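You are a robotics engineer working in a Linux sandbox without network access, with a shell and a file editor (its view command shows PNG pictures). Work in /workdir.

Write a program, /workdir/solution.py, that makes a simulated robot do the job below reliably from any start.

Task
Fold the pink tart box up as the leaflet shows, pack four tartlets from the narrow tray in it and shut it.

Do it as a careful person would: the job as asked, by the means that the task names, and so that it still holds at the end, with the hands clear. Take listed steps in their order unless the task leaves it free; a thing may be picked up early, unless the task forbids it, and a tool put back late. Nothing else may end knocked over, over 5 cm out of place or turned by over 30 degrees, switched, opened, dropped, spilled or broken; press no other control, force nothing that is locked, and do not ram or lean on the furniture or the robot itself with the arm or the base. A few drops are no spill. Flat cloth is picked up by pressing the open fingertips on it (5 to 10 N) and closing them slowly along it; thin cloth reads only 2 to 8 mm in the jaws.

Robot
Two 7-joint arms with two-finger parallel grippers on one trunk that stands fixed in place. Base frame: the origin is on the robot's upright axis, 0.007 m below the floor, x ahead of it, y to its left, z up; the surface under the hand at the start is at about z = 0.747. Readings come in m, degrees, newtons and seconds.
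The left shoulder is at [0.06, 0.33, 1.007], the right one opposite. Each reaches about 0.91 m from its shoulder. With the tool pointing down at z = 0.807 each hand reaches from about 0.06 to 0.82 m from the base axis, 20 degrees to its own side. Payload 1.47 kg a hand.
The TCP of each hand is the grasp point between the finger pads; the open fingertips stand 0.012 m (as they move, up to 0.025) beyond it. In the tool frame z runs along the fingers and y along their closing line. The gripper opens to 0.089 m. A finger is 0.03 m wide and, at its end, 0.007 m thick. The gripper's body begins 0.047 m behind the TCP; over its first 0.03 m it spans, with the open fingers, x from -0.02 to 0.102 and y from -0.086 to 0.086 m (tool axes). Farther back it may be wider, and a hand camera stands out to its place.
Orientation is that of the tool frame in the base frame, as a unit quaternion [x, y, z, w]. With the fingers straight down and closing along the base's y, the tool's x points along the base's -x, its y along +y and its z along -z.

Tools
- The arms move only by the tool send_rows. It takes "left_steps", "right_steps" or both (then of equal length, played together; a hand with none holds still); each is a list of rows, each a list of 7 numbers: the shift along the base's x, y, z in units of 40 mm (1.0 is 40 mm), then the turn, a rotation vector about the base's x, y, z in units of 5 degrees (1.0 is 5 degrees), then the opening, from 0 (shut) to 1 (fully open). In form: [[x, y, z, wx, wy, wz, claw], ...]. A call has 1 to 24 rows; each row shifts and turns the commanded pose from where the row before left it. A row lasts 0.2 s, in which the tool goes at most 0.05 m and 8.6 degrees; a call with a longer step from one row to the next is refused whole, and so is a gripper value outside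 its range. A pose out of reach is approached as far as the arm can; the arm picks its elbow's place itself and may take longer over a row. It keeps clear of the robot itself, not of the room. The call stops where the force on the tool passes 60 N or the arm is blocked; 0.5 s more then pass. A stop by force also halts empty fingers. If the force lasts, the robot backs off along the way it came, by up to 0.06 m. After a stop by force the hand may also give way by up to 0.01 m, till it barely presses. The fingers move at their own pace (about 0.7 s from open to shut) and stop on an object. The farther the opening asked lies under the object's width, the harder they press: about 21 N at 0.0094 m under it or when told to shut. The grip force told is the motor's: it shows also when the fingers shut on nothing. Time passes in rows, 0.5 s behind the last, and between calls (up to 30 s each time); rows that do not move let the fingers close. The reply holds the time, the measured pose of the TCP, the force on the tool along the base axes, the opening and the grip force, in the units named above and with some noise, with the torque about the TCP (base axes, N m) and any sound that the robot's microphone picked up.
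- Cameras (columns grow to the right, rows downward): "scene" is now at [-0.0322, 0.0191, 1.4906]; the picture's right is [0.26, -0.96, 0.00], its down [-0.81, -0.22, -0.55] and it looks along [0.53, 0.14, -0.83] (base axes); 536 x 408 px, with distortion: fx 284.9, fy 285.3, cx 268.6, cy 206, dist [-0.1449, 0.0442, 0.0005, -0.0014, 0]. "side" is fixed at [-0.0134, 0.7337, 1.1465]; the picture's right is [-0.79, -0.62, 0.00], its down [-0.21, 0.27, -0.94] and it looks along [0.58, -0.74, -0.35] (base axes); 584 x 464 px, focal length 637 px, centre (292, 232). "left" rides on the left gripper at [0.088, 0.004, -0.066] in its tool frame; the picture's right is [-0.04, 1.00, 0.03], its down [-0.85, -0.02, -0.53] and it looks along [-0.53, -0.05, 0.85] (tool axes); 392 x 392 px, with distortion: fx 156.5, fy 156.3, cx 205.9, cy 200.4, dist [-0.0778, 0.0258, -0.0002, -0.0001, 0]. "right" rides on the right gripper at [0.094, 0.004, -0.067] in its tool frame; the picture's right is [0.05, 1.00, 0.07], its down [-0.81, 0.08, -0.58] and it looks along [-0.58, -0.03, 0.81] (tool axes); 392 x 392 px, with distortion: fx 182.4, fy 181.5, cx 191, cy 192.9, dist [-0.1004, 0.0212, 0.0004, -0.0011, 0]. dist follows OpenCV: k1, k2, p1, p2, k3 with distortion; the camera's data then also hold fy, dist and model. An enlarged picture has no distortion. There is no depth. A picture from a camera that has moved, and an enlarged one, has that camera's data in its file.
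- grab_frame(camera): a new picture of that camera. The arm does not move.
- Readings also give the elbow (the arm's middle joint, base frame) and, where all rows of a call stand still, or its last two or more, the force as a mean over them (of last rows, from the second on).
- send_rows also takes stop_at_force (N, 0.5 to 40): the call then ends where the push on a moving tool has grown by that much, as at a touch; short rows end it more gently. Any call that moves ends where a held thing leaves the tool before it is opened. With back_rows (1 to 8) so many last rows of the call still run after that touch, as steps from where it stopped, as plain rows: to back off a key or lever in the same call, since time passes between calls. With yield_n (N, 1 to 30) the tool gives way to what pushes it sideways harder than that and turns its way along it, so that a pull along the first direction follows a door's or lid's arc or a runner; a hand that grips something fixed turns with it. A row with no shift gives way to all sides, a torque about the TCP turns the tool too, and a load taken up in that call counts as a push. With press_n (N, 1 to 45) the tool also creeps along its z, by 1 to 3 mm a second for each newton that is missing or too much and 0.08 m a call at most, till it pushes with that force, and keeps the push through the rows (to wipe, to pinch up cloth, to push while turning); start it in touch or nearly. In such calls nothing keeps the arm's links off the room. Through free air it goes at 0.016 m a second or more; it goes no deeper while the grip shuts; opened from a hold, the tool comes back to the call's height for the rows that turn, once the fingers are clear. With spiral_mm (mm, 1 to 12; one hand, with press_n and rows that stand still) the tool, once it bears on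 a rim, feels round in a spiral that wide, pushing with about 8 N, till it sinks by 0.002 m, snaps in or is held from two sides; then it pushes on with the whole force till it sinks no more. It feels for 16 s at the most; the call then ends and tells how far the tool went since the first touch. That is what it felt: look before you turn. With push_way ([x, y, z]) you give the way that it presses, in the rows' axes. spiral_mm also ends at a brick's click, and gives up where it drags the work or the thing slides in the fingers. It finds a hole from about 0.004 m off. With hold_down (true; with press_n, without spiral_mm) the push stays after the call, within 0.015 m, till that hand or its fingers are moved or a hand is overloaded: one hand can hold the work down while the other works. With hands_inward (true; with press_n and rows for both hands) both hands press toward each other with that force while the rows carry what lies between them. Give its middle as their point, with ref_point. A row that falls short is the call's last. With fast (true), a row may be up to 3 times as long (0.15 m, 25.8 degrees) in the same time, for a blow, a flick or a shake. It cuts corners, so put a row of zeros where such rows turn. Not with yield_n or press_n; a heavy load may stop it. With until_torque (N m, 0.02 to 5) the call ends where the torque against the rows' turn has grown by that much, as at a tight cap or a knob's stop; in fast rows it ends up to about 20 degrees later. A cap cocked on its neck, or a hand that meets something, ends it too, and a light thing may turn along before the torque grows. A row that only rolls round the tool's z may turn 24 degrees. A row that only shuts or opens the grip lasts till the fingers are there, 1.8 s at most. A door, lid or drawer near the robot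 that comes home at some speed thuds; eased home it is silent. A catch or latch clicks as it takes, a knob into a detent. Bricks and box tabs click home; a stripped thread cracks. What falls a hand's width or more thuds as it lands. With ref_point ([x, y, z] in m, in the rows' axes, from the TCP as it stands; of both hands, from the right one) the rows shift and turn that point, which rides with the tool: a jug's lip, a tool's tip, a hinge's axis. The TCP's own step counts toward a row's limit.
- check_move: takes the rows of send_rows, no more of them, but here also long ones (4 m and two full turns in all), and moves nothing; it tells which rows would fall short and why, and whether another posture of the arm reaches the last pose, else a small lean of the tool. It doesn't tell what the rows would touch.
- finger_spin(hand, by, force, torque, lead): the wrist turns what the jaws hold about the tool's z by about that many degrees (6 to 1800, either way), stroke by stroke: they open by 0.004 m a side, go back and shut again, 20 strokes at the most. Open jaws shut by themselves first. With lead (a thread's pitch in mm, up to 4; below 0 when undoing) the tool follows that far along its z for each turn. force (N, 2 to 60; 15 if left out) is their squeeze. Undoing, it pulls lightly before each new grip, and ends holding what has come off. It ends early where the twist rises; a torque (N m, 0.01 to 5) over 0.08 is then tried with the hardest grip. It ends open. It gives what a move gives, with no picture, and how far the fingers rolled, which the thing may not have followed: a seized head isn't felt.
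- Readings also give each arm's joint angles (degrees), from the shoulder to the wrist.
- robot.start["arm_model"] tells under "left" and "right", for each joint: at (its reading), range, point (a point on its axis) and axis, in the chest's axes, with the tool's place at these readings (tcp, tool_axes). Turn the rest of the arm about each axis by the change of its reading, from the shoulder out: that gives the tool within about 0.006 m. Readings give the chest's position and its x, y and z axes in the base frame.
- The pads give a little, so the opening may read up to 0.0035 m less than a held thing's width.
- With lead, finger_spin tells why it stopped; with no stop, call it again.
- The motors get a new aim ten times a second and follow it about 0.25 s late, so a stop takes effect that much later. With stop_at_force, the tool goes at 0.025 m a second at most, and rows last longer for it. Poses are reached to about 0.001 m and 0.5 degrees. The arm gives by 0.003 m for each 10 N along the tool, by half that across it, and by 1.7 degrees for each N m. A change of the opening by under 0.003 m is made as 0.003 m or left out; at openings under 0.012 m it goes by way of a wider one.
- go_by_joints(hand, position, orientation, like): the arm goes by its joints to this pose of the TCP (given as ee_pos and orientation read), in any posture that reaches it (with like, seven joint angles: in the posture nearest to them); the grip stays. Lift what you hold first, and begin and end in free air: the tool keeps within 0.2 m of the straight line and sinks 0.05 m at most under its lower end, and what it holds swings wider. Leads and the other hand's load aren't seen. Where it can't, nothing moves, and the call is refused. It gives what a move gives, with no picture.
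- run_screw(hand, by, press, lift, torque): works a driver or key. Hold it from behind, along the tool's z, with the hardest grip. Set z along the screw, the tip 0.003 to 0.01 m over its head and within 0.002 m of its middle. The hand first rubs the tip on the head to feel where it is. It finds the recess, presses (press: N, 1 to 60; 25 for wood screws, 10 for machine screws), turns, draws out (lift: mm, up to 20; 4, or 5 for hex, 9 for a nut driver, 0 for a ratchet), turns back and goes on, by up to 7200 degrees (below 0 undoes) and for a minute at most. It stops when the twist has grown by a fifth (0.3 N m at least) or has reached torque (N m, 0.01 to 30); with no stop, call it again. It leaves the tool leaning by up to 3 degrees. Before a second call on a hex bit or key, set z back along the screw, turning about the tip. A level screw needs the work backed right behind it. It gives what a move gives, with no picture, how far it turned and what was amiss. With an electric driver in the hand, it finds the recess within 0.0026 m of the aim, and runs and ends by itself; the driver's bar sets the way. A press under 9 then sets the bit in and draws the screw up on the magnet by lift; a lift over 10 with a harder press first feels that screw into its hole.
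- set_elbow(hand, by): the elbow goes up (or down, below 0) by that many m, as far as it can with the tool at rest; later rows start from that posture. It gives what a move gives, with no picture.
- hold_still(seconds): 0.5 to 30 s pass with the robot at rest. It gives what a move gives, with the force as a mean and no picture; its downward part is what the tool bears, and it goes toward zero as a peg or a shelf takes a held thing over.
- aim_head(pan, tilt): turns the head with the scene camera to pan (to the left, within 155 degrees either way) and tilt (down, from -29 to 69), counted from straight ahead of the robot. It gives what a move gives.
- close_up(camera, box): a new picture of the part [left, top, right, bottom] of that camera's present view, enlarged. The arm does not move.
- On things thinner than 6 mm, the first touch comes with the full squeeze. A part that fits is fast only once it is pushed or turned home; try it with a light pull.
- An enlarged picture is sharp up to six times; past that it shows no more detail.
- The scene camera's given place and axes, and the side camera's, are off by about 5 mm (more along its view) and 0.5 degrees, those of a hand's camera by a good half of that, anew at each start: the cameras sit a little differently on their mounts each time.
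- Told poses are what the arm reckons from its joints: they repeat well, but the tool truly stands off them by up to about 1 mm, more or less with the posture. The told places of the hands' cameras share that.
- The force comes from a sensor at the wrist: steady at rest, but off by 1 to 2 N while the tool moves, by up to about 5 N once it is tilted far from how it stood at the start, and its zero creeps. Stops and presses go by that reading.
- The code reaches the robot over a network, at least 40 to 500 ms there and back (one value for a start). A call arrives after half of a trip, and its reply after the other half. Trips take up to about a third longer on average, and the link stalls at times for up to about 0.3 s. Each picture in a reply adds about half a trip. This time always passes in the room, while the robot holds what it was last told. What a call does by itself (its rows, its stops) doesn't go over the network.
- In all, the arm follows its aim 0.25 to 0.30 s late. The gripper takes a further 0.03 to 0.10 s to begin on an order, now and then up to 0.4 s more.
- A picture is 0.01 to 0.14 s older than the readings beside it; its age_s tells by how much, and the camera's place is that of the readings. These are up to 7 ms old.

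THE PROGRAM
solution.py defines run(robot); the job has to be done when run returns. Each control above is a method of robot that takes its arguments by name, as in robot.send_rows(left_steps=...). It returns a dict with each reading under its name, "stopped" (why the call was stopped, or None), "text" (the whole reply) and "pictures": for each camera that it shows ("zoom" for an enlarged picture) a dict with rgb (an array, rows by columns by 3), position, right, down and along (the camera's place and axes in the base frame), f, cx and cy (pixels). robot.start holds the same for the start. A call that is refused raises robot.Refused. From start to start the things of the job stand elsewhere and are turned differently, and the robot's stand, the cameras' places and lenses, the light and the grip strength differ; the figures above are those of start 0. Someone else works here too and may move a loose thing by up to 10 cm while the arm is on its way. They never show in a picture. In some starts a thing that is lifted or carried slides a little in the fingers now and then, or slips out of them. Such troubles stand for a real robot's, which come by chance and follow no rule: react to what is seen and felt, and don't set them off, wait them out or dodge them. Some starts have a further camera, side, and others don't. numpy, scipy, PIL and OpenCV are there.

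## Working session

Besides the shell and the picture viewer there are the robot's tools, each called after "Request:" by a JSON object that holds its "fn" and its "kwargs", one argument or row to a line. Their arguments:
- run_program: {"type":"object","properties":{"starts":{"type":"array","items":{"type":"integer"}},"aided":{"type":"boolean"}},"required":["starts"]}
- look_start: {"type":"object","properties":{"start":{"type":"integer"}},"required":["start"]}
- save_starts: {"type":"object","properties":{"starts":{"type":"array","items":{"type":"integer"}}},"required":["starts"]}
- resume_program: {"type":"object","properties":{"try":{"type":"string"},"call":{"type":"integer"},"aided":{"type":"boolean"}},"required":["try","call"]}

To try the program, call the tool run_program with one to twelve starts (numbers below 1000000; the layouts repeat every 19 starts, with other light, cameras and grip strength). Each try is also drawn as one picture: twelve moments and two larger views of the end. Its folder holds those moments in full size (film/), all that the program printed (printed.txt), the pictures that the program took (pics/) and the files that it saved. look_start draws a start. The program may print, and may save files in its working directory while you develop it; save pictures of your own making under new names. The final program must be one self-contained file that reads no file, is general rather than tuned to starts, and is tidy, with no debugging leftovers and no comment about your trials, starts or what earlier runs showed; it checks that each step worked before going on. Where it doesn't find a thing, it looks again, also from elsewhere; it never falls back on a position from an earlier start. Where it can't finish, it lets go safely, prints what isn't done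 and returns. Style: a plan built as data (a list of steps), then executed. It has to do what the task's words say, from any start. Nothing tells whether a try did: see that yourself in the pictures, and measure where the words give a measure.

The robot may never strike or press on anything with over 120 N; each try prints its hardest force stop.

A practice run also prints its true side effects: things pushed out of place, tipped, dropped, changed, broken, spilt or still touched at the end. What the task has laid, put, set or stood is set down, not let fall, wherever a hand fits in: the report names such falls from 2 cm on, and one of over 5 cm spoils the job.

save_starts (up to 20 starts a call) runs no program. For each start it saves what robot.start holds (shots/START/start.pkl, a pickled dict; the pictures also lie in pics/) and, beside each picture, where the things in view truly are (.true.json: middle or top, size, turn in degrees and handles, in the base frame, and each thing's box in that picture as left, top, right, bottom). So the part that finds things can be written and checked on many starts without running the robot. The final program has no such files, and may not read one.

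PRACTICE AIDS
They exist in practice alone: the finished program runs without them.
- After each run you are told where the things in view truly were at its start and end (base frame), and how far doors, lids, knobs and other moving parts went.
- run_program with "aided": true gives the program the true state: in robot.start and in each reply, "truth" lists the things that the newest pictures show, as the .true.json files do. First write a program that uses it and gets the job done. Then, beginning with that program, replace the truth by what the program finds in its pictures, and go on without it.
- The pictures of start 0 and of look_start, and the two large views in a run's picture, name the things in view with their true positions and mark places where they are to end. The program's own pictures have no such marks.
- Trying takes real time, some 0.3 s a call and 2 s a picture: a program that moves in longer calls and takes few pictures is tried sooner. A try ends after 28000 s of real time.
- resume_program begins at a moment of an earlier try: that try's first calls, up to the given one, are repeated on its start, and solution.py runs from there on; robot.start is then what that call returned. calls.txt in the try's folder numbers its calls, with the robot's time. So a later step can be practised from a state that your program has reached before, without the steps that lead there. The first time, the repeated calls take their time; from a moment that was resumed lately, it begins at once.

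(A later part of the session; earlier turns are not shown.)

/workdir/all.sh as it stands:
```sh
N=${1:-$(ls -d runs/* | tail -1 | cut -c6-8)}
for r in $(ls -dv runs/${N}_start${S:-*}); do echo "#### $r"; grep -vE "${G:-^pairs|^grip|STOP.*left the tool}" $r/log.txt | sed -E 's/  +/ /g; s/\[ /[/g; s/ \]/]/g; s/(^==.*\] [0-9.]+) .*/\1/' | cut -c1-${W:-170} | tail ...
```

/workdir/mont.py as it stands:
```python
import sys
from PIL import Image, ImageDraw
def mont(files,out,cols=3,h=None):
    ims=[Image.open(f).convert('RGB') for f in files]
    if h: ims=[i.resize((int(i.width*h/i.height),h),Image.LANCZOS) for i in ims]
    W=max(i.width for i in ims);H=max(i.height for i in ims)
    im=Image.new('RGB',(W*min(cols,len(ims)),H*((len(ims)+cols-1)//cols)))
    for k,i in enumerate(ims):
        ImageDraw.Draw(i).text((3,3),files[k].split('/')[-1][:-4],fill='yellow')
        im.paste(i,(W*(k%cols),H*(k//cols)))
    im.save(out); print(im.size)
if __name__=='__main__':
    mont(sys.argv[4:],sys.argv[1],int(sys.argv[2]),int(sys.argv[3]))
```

Request:
{"fn": "resume_program", "kwargs": {
  "try": "072_start12",
  "call": 356,
  "aided": true
}}

```text
start 12: the program ran to its end; ended at 650 s after 68 calls; force stops 0; side effects: party box lid is still touched; picture: runs/075_start12/film.png
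truly, at the start (base frame, m): pink tart box middle [0.527, -0.195, 0.74], turned -175.0 degrees; tartlet middle [0.478, 0.125, 0.755], turned -68.0 degrees; pink tart box inside top [0.527, -0.197, 0.741], turned -175.0 degrees; tartlet middle [0.616, 0.15, 0.755], turned 0.0 degrees; tartlet middle [0.533, 0.156, 0.755], turned -179.0 degrees; tartlet middle [0.711, 0.155, 0.755], turned -173.0 degrees; pink tart box front wall middle [0.517, -0.079, 0.74], turned to -0.0 degrees (shut 90.0, open 0.0); pink tart box right front ear middle [0.405, -0.089, 0.74], turned to -0.0 degrees (shut 90.0, open 0.0); pink tart box wall top middle [0.514, -0.05, 0.74], turned to -0.0 degrees (shut 90.0, open 0.0); pink tart box right side middle [0.414, -0.205, 0.74], turned to -0.0 degrees (shut 90.0, open 0.0); pink tart box inner wall middle [0.512, -0.021, 0.74], turned to -0.0 degrees (shut 90.0, open 0.0); pump barrel middle [0.498, 0.242, 0.765], turned -75.0 degrees; pink tart box left front ear middle [0.629, -0.07, 0.74], turned to -0.0 degrees (shut 90.0, open 0.0); pink tart box left side middle [0.64, -0.186, 0.74], turned to -0.0 degrees (shut 90.0, open 0.0); pink tart box back wall middle [0.537, -0.312, 0.74], turned to -0.0 degrees (shut 90.0, open 0.0); pink tart box right back ear middle [0.424, -0.321, 0.74], turned to 0.0 degrees (shut 90.0, open 0.0)
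truly, at the end (base frame, m): pink tart box middle [0.509, -0.112, 0.74], turned -177.0 degrees; tartlet middle [0.478, 0.125, 0.755], turned -68.0 degrees; pink tart box inside top [0.509, -0.113, 0.741], turned -177.0 degrees; tartlet middle [0.616, 0.15, 0.755], turned 0.0 degrees; tartlet middle [0.533, 0.156, 0.755], turned -179.0 degrees; tartlet middle [0.711, 0.155, 0.755], turned -173.0 degrees; pink tart box lid middle [0.519, -0.341, 0.74], turned to 0.0 degrees (shut 90.0, open 0.0); pink tart box left lid wing middle [0.623, -0.34, 0.74], turned to 0.2 degrees (shut 90.0, open 0.0); pink tart box right lid wing middle [0.438, -0.349, 0.762], turned to 94.2 degrees (shut 90.0, open 0.0); pink tart box back wall middle [0.514, -0.228, 0.74], turned to -0.0 degrees (shut 90.0, open 0.0); pink tart box left back ear middle [0.571, -0.199, 0.767], turned to 84.2 degrees (shut 90.0, open 0.0); pink tart box lid flap middle [0.524, -0.446, 0.753], turned to 35.3 degrees (shut 90.0, open 0.0); pink tart box right back ear middle [0.455, -0.204, 0.767], turned to 85.9 degrees (shut 90.0, open 0.0); pink tart box left side middle [0.595, -0.108, 0.767], turned to 89.3 degrees (shut 90.0, open 0.0); pink tart box right side middle [0.423, -0.116, 0.767], turned to 89.3 degrees (shut 90.0, open 0.0); pink tart box inner wall middle [0.505, -0.027, 0.768], turned to 88.7 degrees (shut 90.0, open 0.0)
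truly, parts that move: pink tart box front wall turns from 90 (shut) to 0 (open) degrees: -0 at the start, -0 to 89.5 on the way, 89.5 at the end; pink tart box right front ear turns from 90 (shut) to 0 (open) degrees: -0 at the start, -0 to -0 on the way, -0 at the end; pink tart box wall top turns from 90 (shut) to 0 (open) degrees: -0 at the start, -0 to 90.6 on the way, 90.6 at the end; pink tart box right side turns from 90 (shut) to 0 (open) degrees: -0 at the start, -0 to 89.3 on the way, 89.3 at the end; pink tart box inner wall turns from 90 (shut) to 0 (open) degrees: -0 at the start, -0 to 88.7 on the way, 88.7 at the end; pink tart box left front ear turns from 90 (shut) to 0 (open) degrees: -0 at the start, -0 to -0 on the way, -0 at the end; pink tart box left side turns from 90 (shut) to 0 (open) degrees: -0 at the start, -0 to 89.3 on the way, 89.3 at the end; pink tart box back wall turns from 90 (shut) to 0 (open) degrees: -0 at the start, -0 to 3.9 on the way, -0 at the end
```

```bash
cd /workdir && W=230 G='^$|STOP.*left the tool' bash all.sh | sed 's/ns=.*iw=89//'; python3 mont.py v/m.png 2 420 runs/075*/b[01].png
```

```text
#### runs/075_start12
pairs 6.9 right peel(88,1,8) pin(-40,-34,205,56) [43. 59. 11. 60. 29. 34. -62.] [-17. -16. 10. 155. 26. 41. 59.] gap 20.0
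 look 366 0.63 [-0.7 0.1 0.7 0.8] 
(4.5,29.3)0.1 (0.6,4.1)-0.0 (7.0,1.5)0.0 (7.1,1.1)0.0 (6.3,-0.2)17.3 (7.2,0.5)3.2 (5.5,2.3)46.0 look 394 0.93 [-0.9 1.4 0.8 0.4] nw=20/22
 400 r [116. 240. 94.] w50 [0.1 -0. 0.1] [508.9 -111.5 739.6] 182.6  nw=22 f=35
 401 r [115. 241. 9.] w50 [0.2 -0.1 0.1] [508.9 -111.5 739.6] 182.6  nw=22 f=35
 402 r [104. 241. 10.] w50 [0.2 -0.1 0.2] [508.9 -111.5 739.6] 182.6  nw=22 f=35
 403 r [102. 240. 16.] w50 [2.1 -0.8 0.1] [508.9 -111.5 739.6] 182.6  nw=26 f=35
 404 r [99. 241. 23.] w50 [1.4 -0.8 -0.6] [508.9 -111.5 739.6] 182.6  nw=34 f=35
 405 r [98. 241. 27.] w43 [2.9 -0.7 0.] [508.9 -111.5 739.6] 182.6  nw=42 f=35
 406 r [97. 241. 30.] w37 [2. -0.7 -1.] [508.9 -111.5 739.6] 182.6  nw=49 f=35
 407 r [94. 241. 32.] w31 [2.4 -0.6 -0.9] [508.9 -111.5 739.6] 182.6  nw=57 f=35
 408 r [92. 242. 34.] w24 [2.1 -1.1 -0.2] [508.9 -111.5 739.6] 182.6  nw=66 f=35
 409 r [86. 242. 35.] w22 [2. 0.9 0.1] [508.9 -111.5 739.6] 182.6  nw=74 f=35
 410 r [80. 242. 36.] w22 [2.6 0.9 0.7] [508.9 -111.5 739.6] 182.6  nw=83 f=35
 411 r [73. 242. 37.] w22 [2.4 0.9 -1.] [508.9 -111.5 739.6] 182.6  nw=94 f=35
 412 r [64. 242. 36.] w22 [2.7 -0.8 0.] [508.9 -111.5 739.6] 182.6  nw=109 f=35
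 413 r [57. 242. 33.] w22 [2.7 -0.1 0.4] [508.9 -111.5 739.6] 182.6  nw=121 f=35
 414 r [51. 242. 28.] w22 [2.1 -0.3 1.6] [508.9 -111.5 739.6] 182.6  nw=135 f=35
 415 r [46. 242. 23.] w21 [1.5 0.2 2.1] [508.9 -111.5 739.6] 182.6  nw=148 f=35
 416 r [43. 242. 16.] w21 [0.6 -0.2 2.3] [508.9 -111.5 739.6] 182.6  nw=162 f=35
(0.4,2.2)162.4 421 r [49. 242. 29.] w22 [1.5 -0.2 0.4] [508.9 -111.5 739.6] 182.6  nw=136 f=35
 422 r [63. 243. 38.] w21 [0.5 0.1 0.2] [508.9 -111.5 739.6] 182.6  nw=110 f=35
 423 r [80. 242. 39.] w21 [0.4 0.1 0.2] [508.9 -111.5 739.6] 182.6  nw=95 f=35
 424 r [84. 243. 90.] w21 [0.3 0.4 0.2] [508.9 -111.5 739.6] 182.6  nw=94 f=35
(1102, 420)
```

```bash
cd /workdir && ls && wc -l src/*.py && cat src/a_head.py src/b_box.py src/c_arm.py
```

```text
all.sh
build.py
cl.sh
dev
ed.py
last.sh
mont.py
pics
runs
shots
solution.py
src
src_ctx5
start0
tr.py
v
   77 src/a_head.py
  104 src/b_box.py
  127 src/c_arm.py
  281 src/d_motion.py
  211 src/e1_view.py
  128 src/e2_eyes.py
  235 src/f_strokes.py
  360 src/g_job.py
   60 src/h_plan.py
 1583 total
"""Fold the pink tart box, pack four tartlets in it and shut it.

Lengths are in mm, angles in degrees, forces in N; poses are 4 x 4 matrices.
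"""
import re
from collections import namedtuple
from itertools import product

import cv2
import numpy as np
from scipy.spatial.transform import Rotation


class Trouble(Exception):
    """A step did not go as it should."""


class NoWay(Trouble):
    """The arms cannot get there."""


class Moved(Trouble):
    """A thing is no longer where the motion was planned for."""


class Slipped(Trouble):
    """What the fingers held or led has left them."""


# ---------------------------------------------------------------- geometry

def vec(*values):
    return np.array(values, float)


def unit(v):
    return np.asarray(v, float) / np.linalg.norm(v, axis=-1, keepdims=True)


def shift(x=0.0, y=0.0, z=0.0):
    pose = np.eye(4)
    pose[:3, 3] = x, y, z
    return pose


def turn(x=0.0, y=0.0, z=0.0):
    """The pose that turns by this rotation vector."""
    pose = np.eye(4)
    pose[:3, :3] = cv2.Rodrigues(np.radians(vec(x, y, z)))[0]
    return pose


def place(pose, points):
    return np.asarray(points, float) @ pose[:3, :3].T + pose[:3, 3]


def between(a, b):
    """The shift and the rotation vector that lead from pose a to pose b."""
    turned = Rotation.from_matrix(b[..., :3, :3] @ np.swapaxes(a[..., :3, :3], -1, -2))
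    return b[..., :3, 3] - a[..., :3, 3], turned.as_rotvec(degrees=True)


def sin(angle):
    return np.sin(np.radians(angle))


def cos(angle):
    return np.cos(np.radians(angle))


def heading(v):
    return np.degrees(np.arctan2(v[1], v[0]))


UP = vec(0, 0, 1)


# ---------------------------------------------------------------- the box

CARD = 1.6
HALF_X, HALF_Y, WALL, LID = 86.0, 89.5, 54.8, 171.2

# A panel's frame lies on its crease: x runs outward over the panel, y along the crease,
# z out of its inner face. The base has x toward the robot and y toward the lid.
Panel = namedtuple("Panel", "parent crease outline")


def _panel(parent, x, y, facing, outline, mirror=1):
    return Panel(parent, shift(x, y) @ turn(z=facing),
                 np.array([(u, mirror * v, 0.0) for u, v in outline[::mirror]]))


def _taper(length, root, end=None):
    end = end or root
    return [(0, -root), (length, -end), (length, end), (0, root)]


_EAR = [(0, 2.3), (59.3, 2.3), (59.3, 42.5), (39.3, 52.8), (0, 52.8)]
_WING = [(0, 4.7), (9.5, 6.7), (19.5, 12.7), (29, 23.2), (38.5, 38.2), (47.5, 56.7),
         (47.5, 149.7), (0, 167.7)]
PANELS = {
    "base": _panel(None, 0, 0, 0, [(-HALF_X, -HALF_Y), (HALF_X, -HALF_Y),
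                                   (HALF_X, HALF_Y), (-HALF_X, HALF_Y)]),
    "near side": _panel("base", HALF_X, 0, 0, _taper(54, 87.7)),
    "far side": _panel("base", -HALF_X, 0, 180, _taper(54, 87.7)),
    "near front ear": _panel("near side", 0, -87.7, -90, _EAR),
    "near back ear": _panel("near side", 0, 87.7, 90, _EAR, -1),
    "far front ear": _panel("far side", 0, 87.7, 90, _EAR, -1),
    "far back ear": _panel("far side", 0, -87.7, -90, _EAR),
    "front wall": _panel("base", 0, -HALF_Y, -90, _taper(WALL, 87)),
    "wall top": _panel("front wall", WALL, 0, 0, _taper(4.5, 84)),
    "inner wall": _panel("wall top", 4.5, 0, 0, _taper(52, 84, 81)),
    "back wall": _panel("base", 0, HALF_Y, 90, _taper(WALL, 86)),
    "lid": _panel("back wall", WALL, 0, 0, _taper(LID, 82.5)),
    "near wing": _panel("lid", 0, -82.5, -90, _WING),
    "far wing": _panel("lid", 0, 82.5, 90, _WING, -1),
    "flap": _panel("lid", LID, 0, 0, _taper(48, 78.5, 66.7)),
}
CREASES = list(PANELS)[1:]


def length(panel):
    return PANELS[panel].outline[:, 0].max()


class Box:
    """Where the box lies (the middle of the base's card) and how far each crease is folded."""

    def __init__(self, middle, yaw):
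        self.middle, self.yaw = np.array(middle, float), yaw
        self.angle = dict.fromkeys(PANELS, 0.0)

    def crease(self, panel):
        """The frame that the panel would have if it were not folded."""
        parent, crease, _ = PANELS[panel]
        if parent is None:
            return shift(*self.middle) @ turn(z=self.yaw)
        return self.frame(parent) @ crease

    def frame(self, panel="base"):
        return self.crease(panel) @ turn(y=-self.angle[panel])

    def frames(self):
        frames = {"base": self.frame()}
        for panel, (parent, crease, _) in list(PANELS.items())[1:]:
            frames[panel] = frames[parent] @ crease @ turn(y=-self.angle[panel])
        return np.array(list(frames.values()))

    def outline(self, panel):
        return place(self.frame(panel), PANELS[panel].outline)

    def folded(self, angles):
        """The same box with some creases at other angles."""
        box = Box(self.middle, self.yaw)
        box.angle = {**self.angle, **angles}
        return box

    def changed(self, by):
        """The box after a change of its middle, its yaw and the angles of all creases."""
        box = self.folded({panel: self.angle[panel] + more for panel, more in zip(CREASES, by[4:])})
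        box.middle, box.yaw = self.middle + by[:3], self.yaw + by[3]
        return box

    def distance(self, other):
        return np.linalg.norm(self.outline("base") - other.outline("base"), axis=1).max()

    def laid_open(self):
        return self.folded(dict.fromkeys(("front wall", "wall top", "back wall", "lid"), 0.0))

    def raised_points(self):
        """Points all over the card that stands up from the table."""
        points = []
        for panel in PANELS:
            corners = self.outline(panel)
            for a, b in zip(corners, np.roll(corners, 1, axis=0)):
                points.extend(np.linspace(a, b, int(np.linalg.norm(a - b) / 15) + 1, endpoint=False))
        points.extend(place(self.frame("lid"), list(product((30, 70, 110, 145), (-45, 0, 45), [0]))))
        points = np.array(points)
        return points[points[:, 2] > self.middle[2] + 8]


# ---------------------------------------------------------------- the arms

OPEN = 88.7
PAD = 15.0      # half the width of a finger
THICK = 6.0     # a finger's thickness at its end

FAST, SLOW, SINK, CREEP = 45.0, 15.0, 11.0, 5.0     # mm per row
MOST_GIVE = 28.0    # an arm that stays much farther behind its aim counts as blocked
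TABLE = 747.0   # roughly; it is measured before a hand goes down

# A waypoint: the tool's pose, the opening of the jaws and the pace that leads there. Once there,
# the hand may feel for a Push, may wait, must then bear at least the given load, and may pause
# while the other hand takes its turn.
Way = namedtuple("Way", "pose width pace push wait load pause", defaults=(FAST, None, 0.0, 0.0, False))

# The force to push with, how far it may be off, how far the hand may creep on to find it,
# whether it also gives way sideways, and a sound that makes it needless.
Push = namedtuple("Push", "force slack travel ease sound", defaults=(False, None))

# Fingers down, closing along x.
DOWN = np.array([[0, 1, 0, 0], [1, 0, 0, 0], [0, 0, -1, 0], [0, 0, 0, 1]], float)


def tip(width):
    """How far the fingertips stand beyond the TCP."""
    return np.interp(width, [0, 20, 49, 70, OPEN], [24.8, 25.2, 23.2, 19.0, 12.0])


def moved(way, by):
    return way._replace(pose=shift(*by) @ way.pose)


def flipped(ways):
    """The same waypoints with the hand's camera on the other side."""
    return [way._replace(pose=way.pose @ turn(z=180)) for way in ways]


def turns(ways):
    """The slices of the waypoints from one pause to the next."""
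    ends = [index + 1 for index, way in enumerate(ways[:-1]) if way.pause]
    return [slice(begin, end) for begin, end in zip([0] + ends, ends + [len(ways)])]


def hand_at(way):
    balls = hand_balls(way.width)
    return np.column_stack([place(way.pose, balls[:, :3]), balls[:, 3]])


def hand_balls(width):
    """Balls (x, y, z, radius) that cover the hand; the last four cover the fingers."""
    knuckle, end = np.interp(width, [0, 45, OPEN], [34, 57, 68]), tip(width)
    balls = [(0, 0, z, 47) for z in (-262, -225, -185, -148)]
    balls += [(89, 0, -80, 27), (55, 0, -100, 20), (-38, 0, -99, 26), (0, 0, -68, 24)]
    for y, z, radius in ((20, -105, 37), (30, -68, 24), (knuckle, end - 60 - width / 11, 19),
                         (width / 2 + 10, end - 42, 16), (width / 2 + 4, end - 14, 14)):
        balls += [(0, y, z, radius), (0, -y, z, radius)]
    return np.array(balls, float)


def gap(balls, others):
    """The least distance between two sets of balls."""
    a, b = balls[..., :3], others[..., :3]
    square = ((a * a).sum(-1)[..., :, None] + (b * b).sum(-1)[..., None, :]
              - 2 * a @ np.swapaxes(b, -1, -2))
    apart = np.sqrt(np.maximum(square, 0)) - balls[..., :, None, 3] - others[..., None, :, 3]
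    return apart.min(axis=(-1, -2), initial=1e3)


class Arm:
    """Kinematics of one arm, for many postures at once."""

    def __init__(self, model, chest):
        self.zero = np.array(model["at"], float)
        self.points = 1000 * (np.array(model["point"]) + chest)
        self.axes = unit(model["axis"])
        self.cross = np.cross(np.eye(3), self.axes[:, None, :])
        self.tool = shift(*1000 * (np.array(model["tcp"]) + chest))
        self.tool[:3, :3] = Rotation.from_matrix(np.array(model["tool_axes"]).T).as_matrix()
        # Elbow and wrist stay short of folding onto the arm itself.
        self.low, self.high = np.array(model["range"], float).T
        self.low[[3, 5]] = 18, -70
        self.high[[3, 5]] = 168, 150

    def forward(self, joints):
        """The tool's pose, and a point on each joint's axis and its direction."""
        link = np.tile(np.eye(4), (len(joints), 1, 1))
        points, axes = [], []
        for point, axis, cross, by in zip(self.points, self.axes, self.cross, (joints - self.zero).T):
            points.append(link[:, :3, :3] @ point + link[:, :3, 3])
            axes.append(link[:, :3, :3] @ axis)
            step = np.tile(np.eye(4), (len(joints), 1, 1))
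            step[:, :3, :3] += sin(by)[:, None, None] * cross + (1 - cos(by))[:, None, None] * (cross @ cross)
            step[:, :3, 3] = point - step[:, :3, :3] @ point
            link = link @ step
        return link @ self.tool, np.stack(points, 1), np.stack(axes, 1)

    def solve(self, joints, goal, rounds):
        """Reach the goal with the least joint motion; gives the joints and how far they miss."""
        for left in range(rounds, -1, -1):
            tool, points, axes = self.forward(joints)
            by, about = between(tool, goal)
            miss = np.hstack([by / 200, np.radians(about)])
            size = np.linalg.norm(miss, axis=1, keepdims=True)
            if not left or size.max() < 1e-3:
                return joints, 200 * size[:, 0]
            rates = np.concatenate([np.cross(axes, tool[:, None, :3, 3] - points) / 200, axes], 2)
            pull = np.linalg.solve(np.swapaxes(rates, 1, 2) @ rates + 1e-3 * np.eye(6),
                                   (miss / np.maximum(1, size / 0.25))[..., None])
            joints = joints + np.degrees(rates @ pull)[..., 0]

    def slack(self, joints):
        return np.minimum(joints - self.low, self.high - joints).min(axis=-1)

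    def balls(self, joints, width):
        """Balls that cover the arm and its hand."""
        tool, points, axes = self.forward(joints)
        shoulder, upper, elbow, wrist = (points[:, i] for i in (1, 2, 3, 5))
        parts = [(shoulder - 160 * UP, 75), (shoulder, 90), ((shoulder + upper) / 2, 70),
                 (upper, 70), (elbow, 90), (wrist, 62)]
        forearm = axes[:, 4] * np.sign((self.points[3] - self.points[5]) @ self.axes[4])
        parts += [(wrist + back * forearm, 68) for back in (60, 130, 200, 265)]
        arm = np.stack([np.column_stack([at, np.full(len(at), radius)]) for at, radius in parts], 1)
        hand = np.tile(hand_balls(width), (len(joints), 1, 1))
        hand[..., :3] = hand[..., :3] @ np.swapaxes(tool[:, :3, :3], 1, 2) + tool[:, None, :3, 3]
        return np.concatenate([arm, hand], 1)
```

```bash
cd /workdir && cat src/d_motion.py
```

```text
class Hand:
    """Moves one hand along waypoints."""

    def __init__(self, rig, name):
        self.rig, self.name = rig, name
        self.side = 1 if name == "left" else -1
        self.arm = Arm(rig.reply["arm_model"][name], np.round(rig.reply["chest position"], 3))
        self.way = Way(self.pose, self.width)
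        self.tare = self.force
        self.laden = False

    def reading(self, name):
        return np.array(self.rig.reply[f"{self.name}_{name}"], float)

    @property
    def pose(self):
        pose = shift(*1000 * self.reading("ee_pos"))
        pose[:3, :3] = Rotation.from_quat(self.reading("orientation")).as_matrix()
        return pose

    @property
    def width(self):
        return float(1000 * self.reading("gripper_width"))

    @property
    def joints(self):
        return self.reading("joint angles")

    @property
    def force(self):
        return self.reading("ft_force")

    @property
    def balls(self):
        return self.arm.balls(self.joints[None], self.width)[0]

    def command(self, control, **arguments):
        stopped = self.rig.call(control, **arguments)["stopped"]
        if stopped:
            for hand in self.rig.hands:
                hand.way = Way(hand.pose, hand.way.width)
            raise (Slipped if "left the tool" in stopped else Trouble)(f"the {self.name} hand {stopped}")

    def go(self, ways):
        """Pass through the waypoints in straight lines."""
        track = [self.way]
        for way in ways:
            last = track[-1]
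            by, about = between(last.pose, way.pose)
            count = int(np.ceil(max(np.linalg.norm(by) / way.pace, np.linalg.norm(about) / 7.5,
                                    abs(way.width - last.width) / 2 / way.pace, 1)))
            if way.pose[2, 3] < self.rig.table + 80:
                count = max(count, int(np.ceil(-by[2] / SINK)))
            for part in np.linspace(0, 1, count + 1)[1:]:
                pose = turn(*part * about) @ last.pose
                pose[:3, 3] = last.pose[:3, 3] + part * by
                track.append(Way(pose, last.width + part * (way.width - last.width)))
        track = track[1:]
        while track:
            chunk, track = track[:24], track[24:]
            rows = [[*(between(a.pose, b.pose) / vec([40], [5])).ravel(), np.clip(b.width / OPEN, 0, 1)]
                    for a, b in zip([self.way] + chunk, chunk)]
            self.way, kept = chunk[-1], self.rig.other(self).way
            try:
                self.command("send_rows", **{f"{self.name}_steps": np.array(rows).tolist()})
            except Slipped as slip:
                # Fingers that were only pressed apart read as a grip, and as a slip afterwards.
                if self.laden:
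                    raise
                track = chunk[int(re.search(r"row (\d+)|$", str(slip)).group(1) or len(chunk)) - 1:] + track
                self.rig.other(self).press_again(kept)
                return self.go(track)
            if np.linalg.norm((self.pose - self.way.pose)[:3, 3]) > 7 + 1.3 * np.linalg.norm(self.force):
                self.way = Way(self.pose, self.way.width)
                raise Trouble(f"the {self.name} hand did not get where it should")

    def press_again(self, way):
        """Build up, bit by bit, the push that a stop has let off."""
        by = (self.way.pose - way.pose)[:3, 3]
        for part in np.linspace(1, 0, int(np.linalg.norm(by) / 8) + 2)[1:]:
            self.go([moved(way, part * by)])

    def swing(self, pose, joints):
        """Go to a pose by the joints."""
        self.command("go_by_joints", hand=self.name, position=(pose[:3, 3] / 1000).tolist(),
                     orientation=Rotation.from_matrix(pose[:3, :3]).as_quat().tolist(),
                     like=joints.tolist())
        self.way = Way(pose, self.way.width)

    def feel(self, push):
        """Creep on, or back, until the fingers push as hard as asked."""
        along, begin = unit(push.force), self.pose[:3, 3]
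        give, step = vec(0.65, 0.65, 0.4), np.zeros(3)
        for count in range(15):
            missing = push.force + self.force - self.tare
            lack = missing @ along
            sideways = (missing - lack * along) * (push.ease and count < 4)
            missing = lack * along * (abs(lack) > push.slack) + sideways * (np.linalg.norm(sideways) > 1.7)
            crept, behind = (self.pose[:3, 3] - begin) @ along, (self.way.pose - self.pose)[:3, 3] @ along
            if not missing.any() or crept > push.travel or behind > MOST_GIVE or push.sound in self.rig.heard:
                return
            give *= np.where(missing * step < 0, 0.5, 1)
            step = missing * give
            self.go([moved(self.way, step / max(1, np.linalg.norm(step) / 4))])

    def grip_gently(self):
        """Close the jaws step by step on something soft; gives the opening that holds it."""
        touched = False
        for width in np.arange(59, 36, -3.1):
            self.go([self.way._replace(width=width)] * 2)
            log("grip", round(width, 1), round(self.width, 1), self.reading("finger_force"))  #DEV
            if touched or self.reading("finger_force") > 2.5:
                return width
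            touched = self.reading("finger_force") > 0.7
        raise Trouble(f"the {self.name} hand found nothing to grip")

    def perform(self, ways):
        """Do a stroke; what a push finds out about the place carries over to the rest of it."""
        found, batch = np.zeros(3), []
        for way in ways:
            way = moved(way, found)
            if way.push:
                # An arm that presses down strays outward; one that pushes outward sinks.
                outward = unit((way.pose[:3, 3] - self.arm.points[1]) * (1, 1, 0))
                way = moved(way, 0.2 * way.push.force[2] * outward + 0.12 * (way.push.force @ outward) * UP)
            batch.append(way)
            if way.push or way.wait:
                self.go(batch)
                batch = []
            if way.push:
                self.feel(way.push)
                found += (self.way.pose - way.pose)[:3, 3]
            if way.wait:
                self.rig.call("hold_still", seconds=way.wait)
            if way.load or way.push: loaded(self, way)  #DEV
            if np.linalg.norm(self.force - self.tare) < way.load:
                raise Slipped(f"the {self.name} hand does not feel the card")
        self.go(batch)


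# One way to do a stroke: the stroke, its waypoints, the first posture, and the arm along it.
Option = namedtuple("Option", "cost stroke ways joints balls")


def stay(pose, width):
    """The stroke that consists of one pose."""
    return lambda: [Way(pose, width)]


def crowding(room):
    return np.where(room < 0, np.inf, np.maximum(0, 25 - room) / 5)


def cheapest(things, cost):
    """The things whose cost is finite, the cheapest first."""
    costs = np.array([cost(thing) for thing in things])
    return [things[i] for i in np.argsort(costs)[:np.isfinite(costs).sum()]]


class Rig:
    """The robot, with what it needs to keep its arms clear of the room and of each other."""

    def __init__(self, robot):
        self.robot, self.reply = robot, robot.start
        self.left, self.right = self.hands = Hand(self, "left"), Hand(self, "right")
        self.table = TABLE
        self.wall = min(-510.0, (self.right.balls @ (0, 1, 0, -1)).min() - 12)      # free at least this far right
        self.things = self.card = np.zeros((0, 4))
        self.holder = None      # the hand that pins the box down
        self.heard = []

    def call(self, control, **arguments):
        self.reply = getattr(self.robot, control)(**arguments)
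        self.heard += re.findall(r"\w+", " ".join(re.findall(r"heard:(.*)", self.reply["text"])))
        return self.reply

    def other(self, hand):
        return self.right if hand is self.left else self.left

    def room(self, balls):
        """How far the balls keep from the table, the things on it, the wall and the mast."""
        x, y, z, radius = np.moveaxis(balls[..., 2:, :], -1, 0)
        planes = np.minimum(np.minimum(z - self.table, y - self.wall), np.hypot(x + 60, y) - 90) - radius
        return np.minimum(planes.min(axis=-1), gap(balls[..., 2:, :], self.things))

    def options(self, hand, strokes):
        """The postures in which the hand can do one of these strokes, best first."""
        if not strokes:
            return []
        ways = [stroke() for stroke in strokes]
        seeds = [hand.joints] + [(j1, -10, j3, 120, j5, 70, 0) for j1, j3, j5
                                 in product((-20, 30, 80), (-50, 0, 50), (-70, 0, 70))]
        index = np.repeat(np.arange(len(strokes)), len(seeds))
        poses = np.array([[way.pose for way in each] for each in ways])
        joints, _ = hand.arm.solve(np.tile(seeds, (len(strokes), 1)), poses[index, 0], 60)
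        joints = first = (joints + 180) % 360 - 180
        cost = (1.5 * index / len(strokes) + np.abs(joints - hand.joints).max(axis=1) / 150
                + (joints[:, 2] / 70) ** 2 + (joints[:, 4] / 140) ** 2)
        worst, balls = np.zeros(len(index)), []
        for step, way in enumerate(ways[0]):
            joints, miss = hand.arm.solve(joints, poses[index, step], 12)
            balls.append(hand.arm.balls(joints, way.width))
            strain = crowding(hand.arm.slack(joints) - 5) + crowding(self.room(balls[-1][:, :-4]))
            worst = np.maximum(worst, np.where(miss > 1, np.inf, strain))
        cost, balls = cost + worst, np.stack(balls, 1)
        options = []
        for i in np.argsort(cost)[:np.isfinite(cost).sum()]:
            if not any(o.ways is ways[index[i]] and np.abs(o.joints - first[i]).max() < 25 for o in options):
                options.append(Option(cost[i], strokes[index[i]], ways[index[i]], first[i], balls[i]))
        return options

    def route(self, hand, option):
        """A free way to the start of a stroke: straight out, over by the joints, straight in."""
        others = self.other(hand).balls

        def room(joints, width):
            balls = hand.arm.balls(joints, width)
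            return np.column_stack([self.room(balls), gap(balls, self.card), gap(balls, others)])

        def exits(joints, way):
            found = []
            for back, out, up in ((0, 0, 0), (0, 0, 60), (0, 90, 40), (60, 90, 110),
                                  (0, 180, 110), (60, 180, 220), (80, 280, 160)):
                by, track = vec(-back, hand.side * out, up), [joints[None]]
                for part in np.linspace(0, 1, 7)[1:]:
                    reached, miss = hand.arm.solve(track[-1], shift(*part * by) @ way.pose, 6)
                    track.append(reached)
                rooms = room(np.vstack(track), max(way.width, hand.way.width))
                if miss[0] < 1 and hand.arm.slack(reached)[0] > 3 and (rooms > np.minimum(10, rooms[0] - 3)).all():
                    found.append((np.linalg.norm(by), shift(*by) @ way.pose, reached[0]))
            return found

        if gap(option.balls[0], others) < 3:
            return None
        pairs = product(exits(hand.joints, hand.way), exits(option.joints, option.ways[0]))
        for (_, out, before), (_, over, after) in sorted(pairs, key=lambda pair: pair[0][0] + pair[1][0]):
            track = np.linspace(before, after, int(np.abs(after - before).max() / 4) + 6)
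            path = hand.arm.forward(track)[0][:, :3, 3]
            stray = np.linalg.norm(path - np.linspace(path[0], path[-1], len(path)), axis=1).max()
            sag, rooms = path[[0, -1], 2].min() - path[:, 2].min(), room(track, hand.way.width)
            if (rooms > np.clip(rooms[[0, -1]].min(axis=0) - 1, 3, 15)).all() and stray < 150 and sag < 35:
                return out, over, after
        return None

    def travel(self, hand, option):
        """Bring the hand to the start of a stroke, if there is a free way."""
        route = self.route(hand, option)
        if route is None:
            return False
        out, over, joints = route
        if not np.allclose(out, hand.way.pose):
            hand.go([Way(out, hand.way.width)])
        try:
            hand.swing(over, joints)
        except self.robot.Refused:
            return False
        first = option.ways[0]
        if not np.allclose(over, first.pose) or first.width != hand.way.width:
            hand.go([first])
        hand.tare = hand.force
        return True

    def reach(self, hand, options):
        """Bring the hand to the start of the best stroke that it can do beside the other; gives that stroke."""
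        others = self.other(hand).balls
        options = cheapest(options, lambda option: option.cost + crowding(gap(option.balls, others).min()))
        for detour, option in product((False, True), options[:8]):
            if detour:
                self.park(hand)
            if self.travel(hand, option):
                return option.stroke
        return None

    def park(self, hand):
        """Lift the hand out of the way, to its own side."""
        spot = shift(330, 340 if hand is self.left else -300, self.table + 290)
        if np.linalg.norm((hand.way.pose - spot)[:3, 3]) > 20:
            strokes = [stay(spot @ turn(z=yaw) @ DOWN, hand.way.width) for yaw in (0, 180, 90, 270)]
            any(self.travel(hand, option) for option in self.options(hand, strokes)[:12])
```

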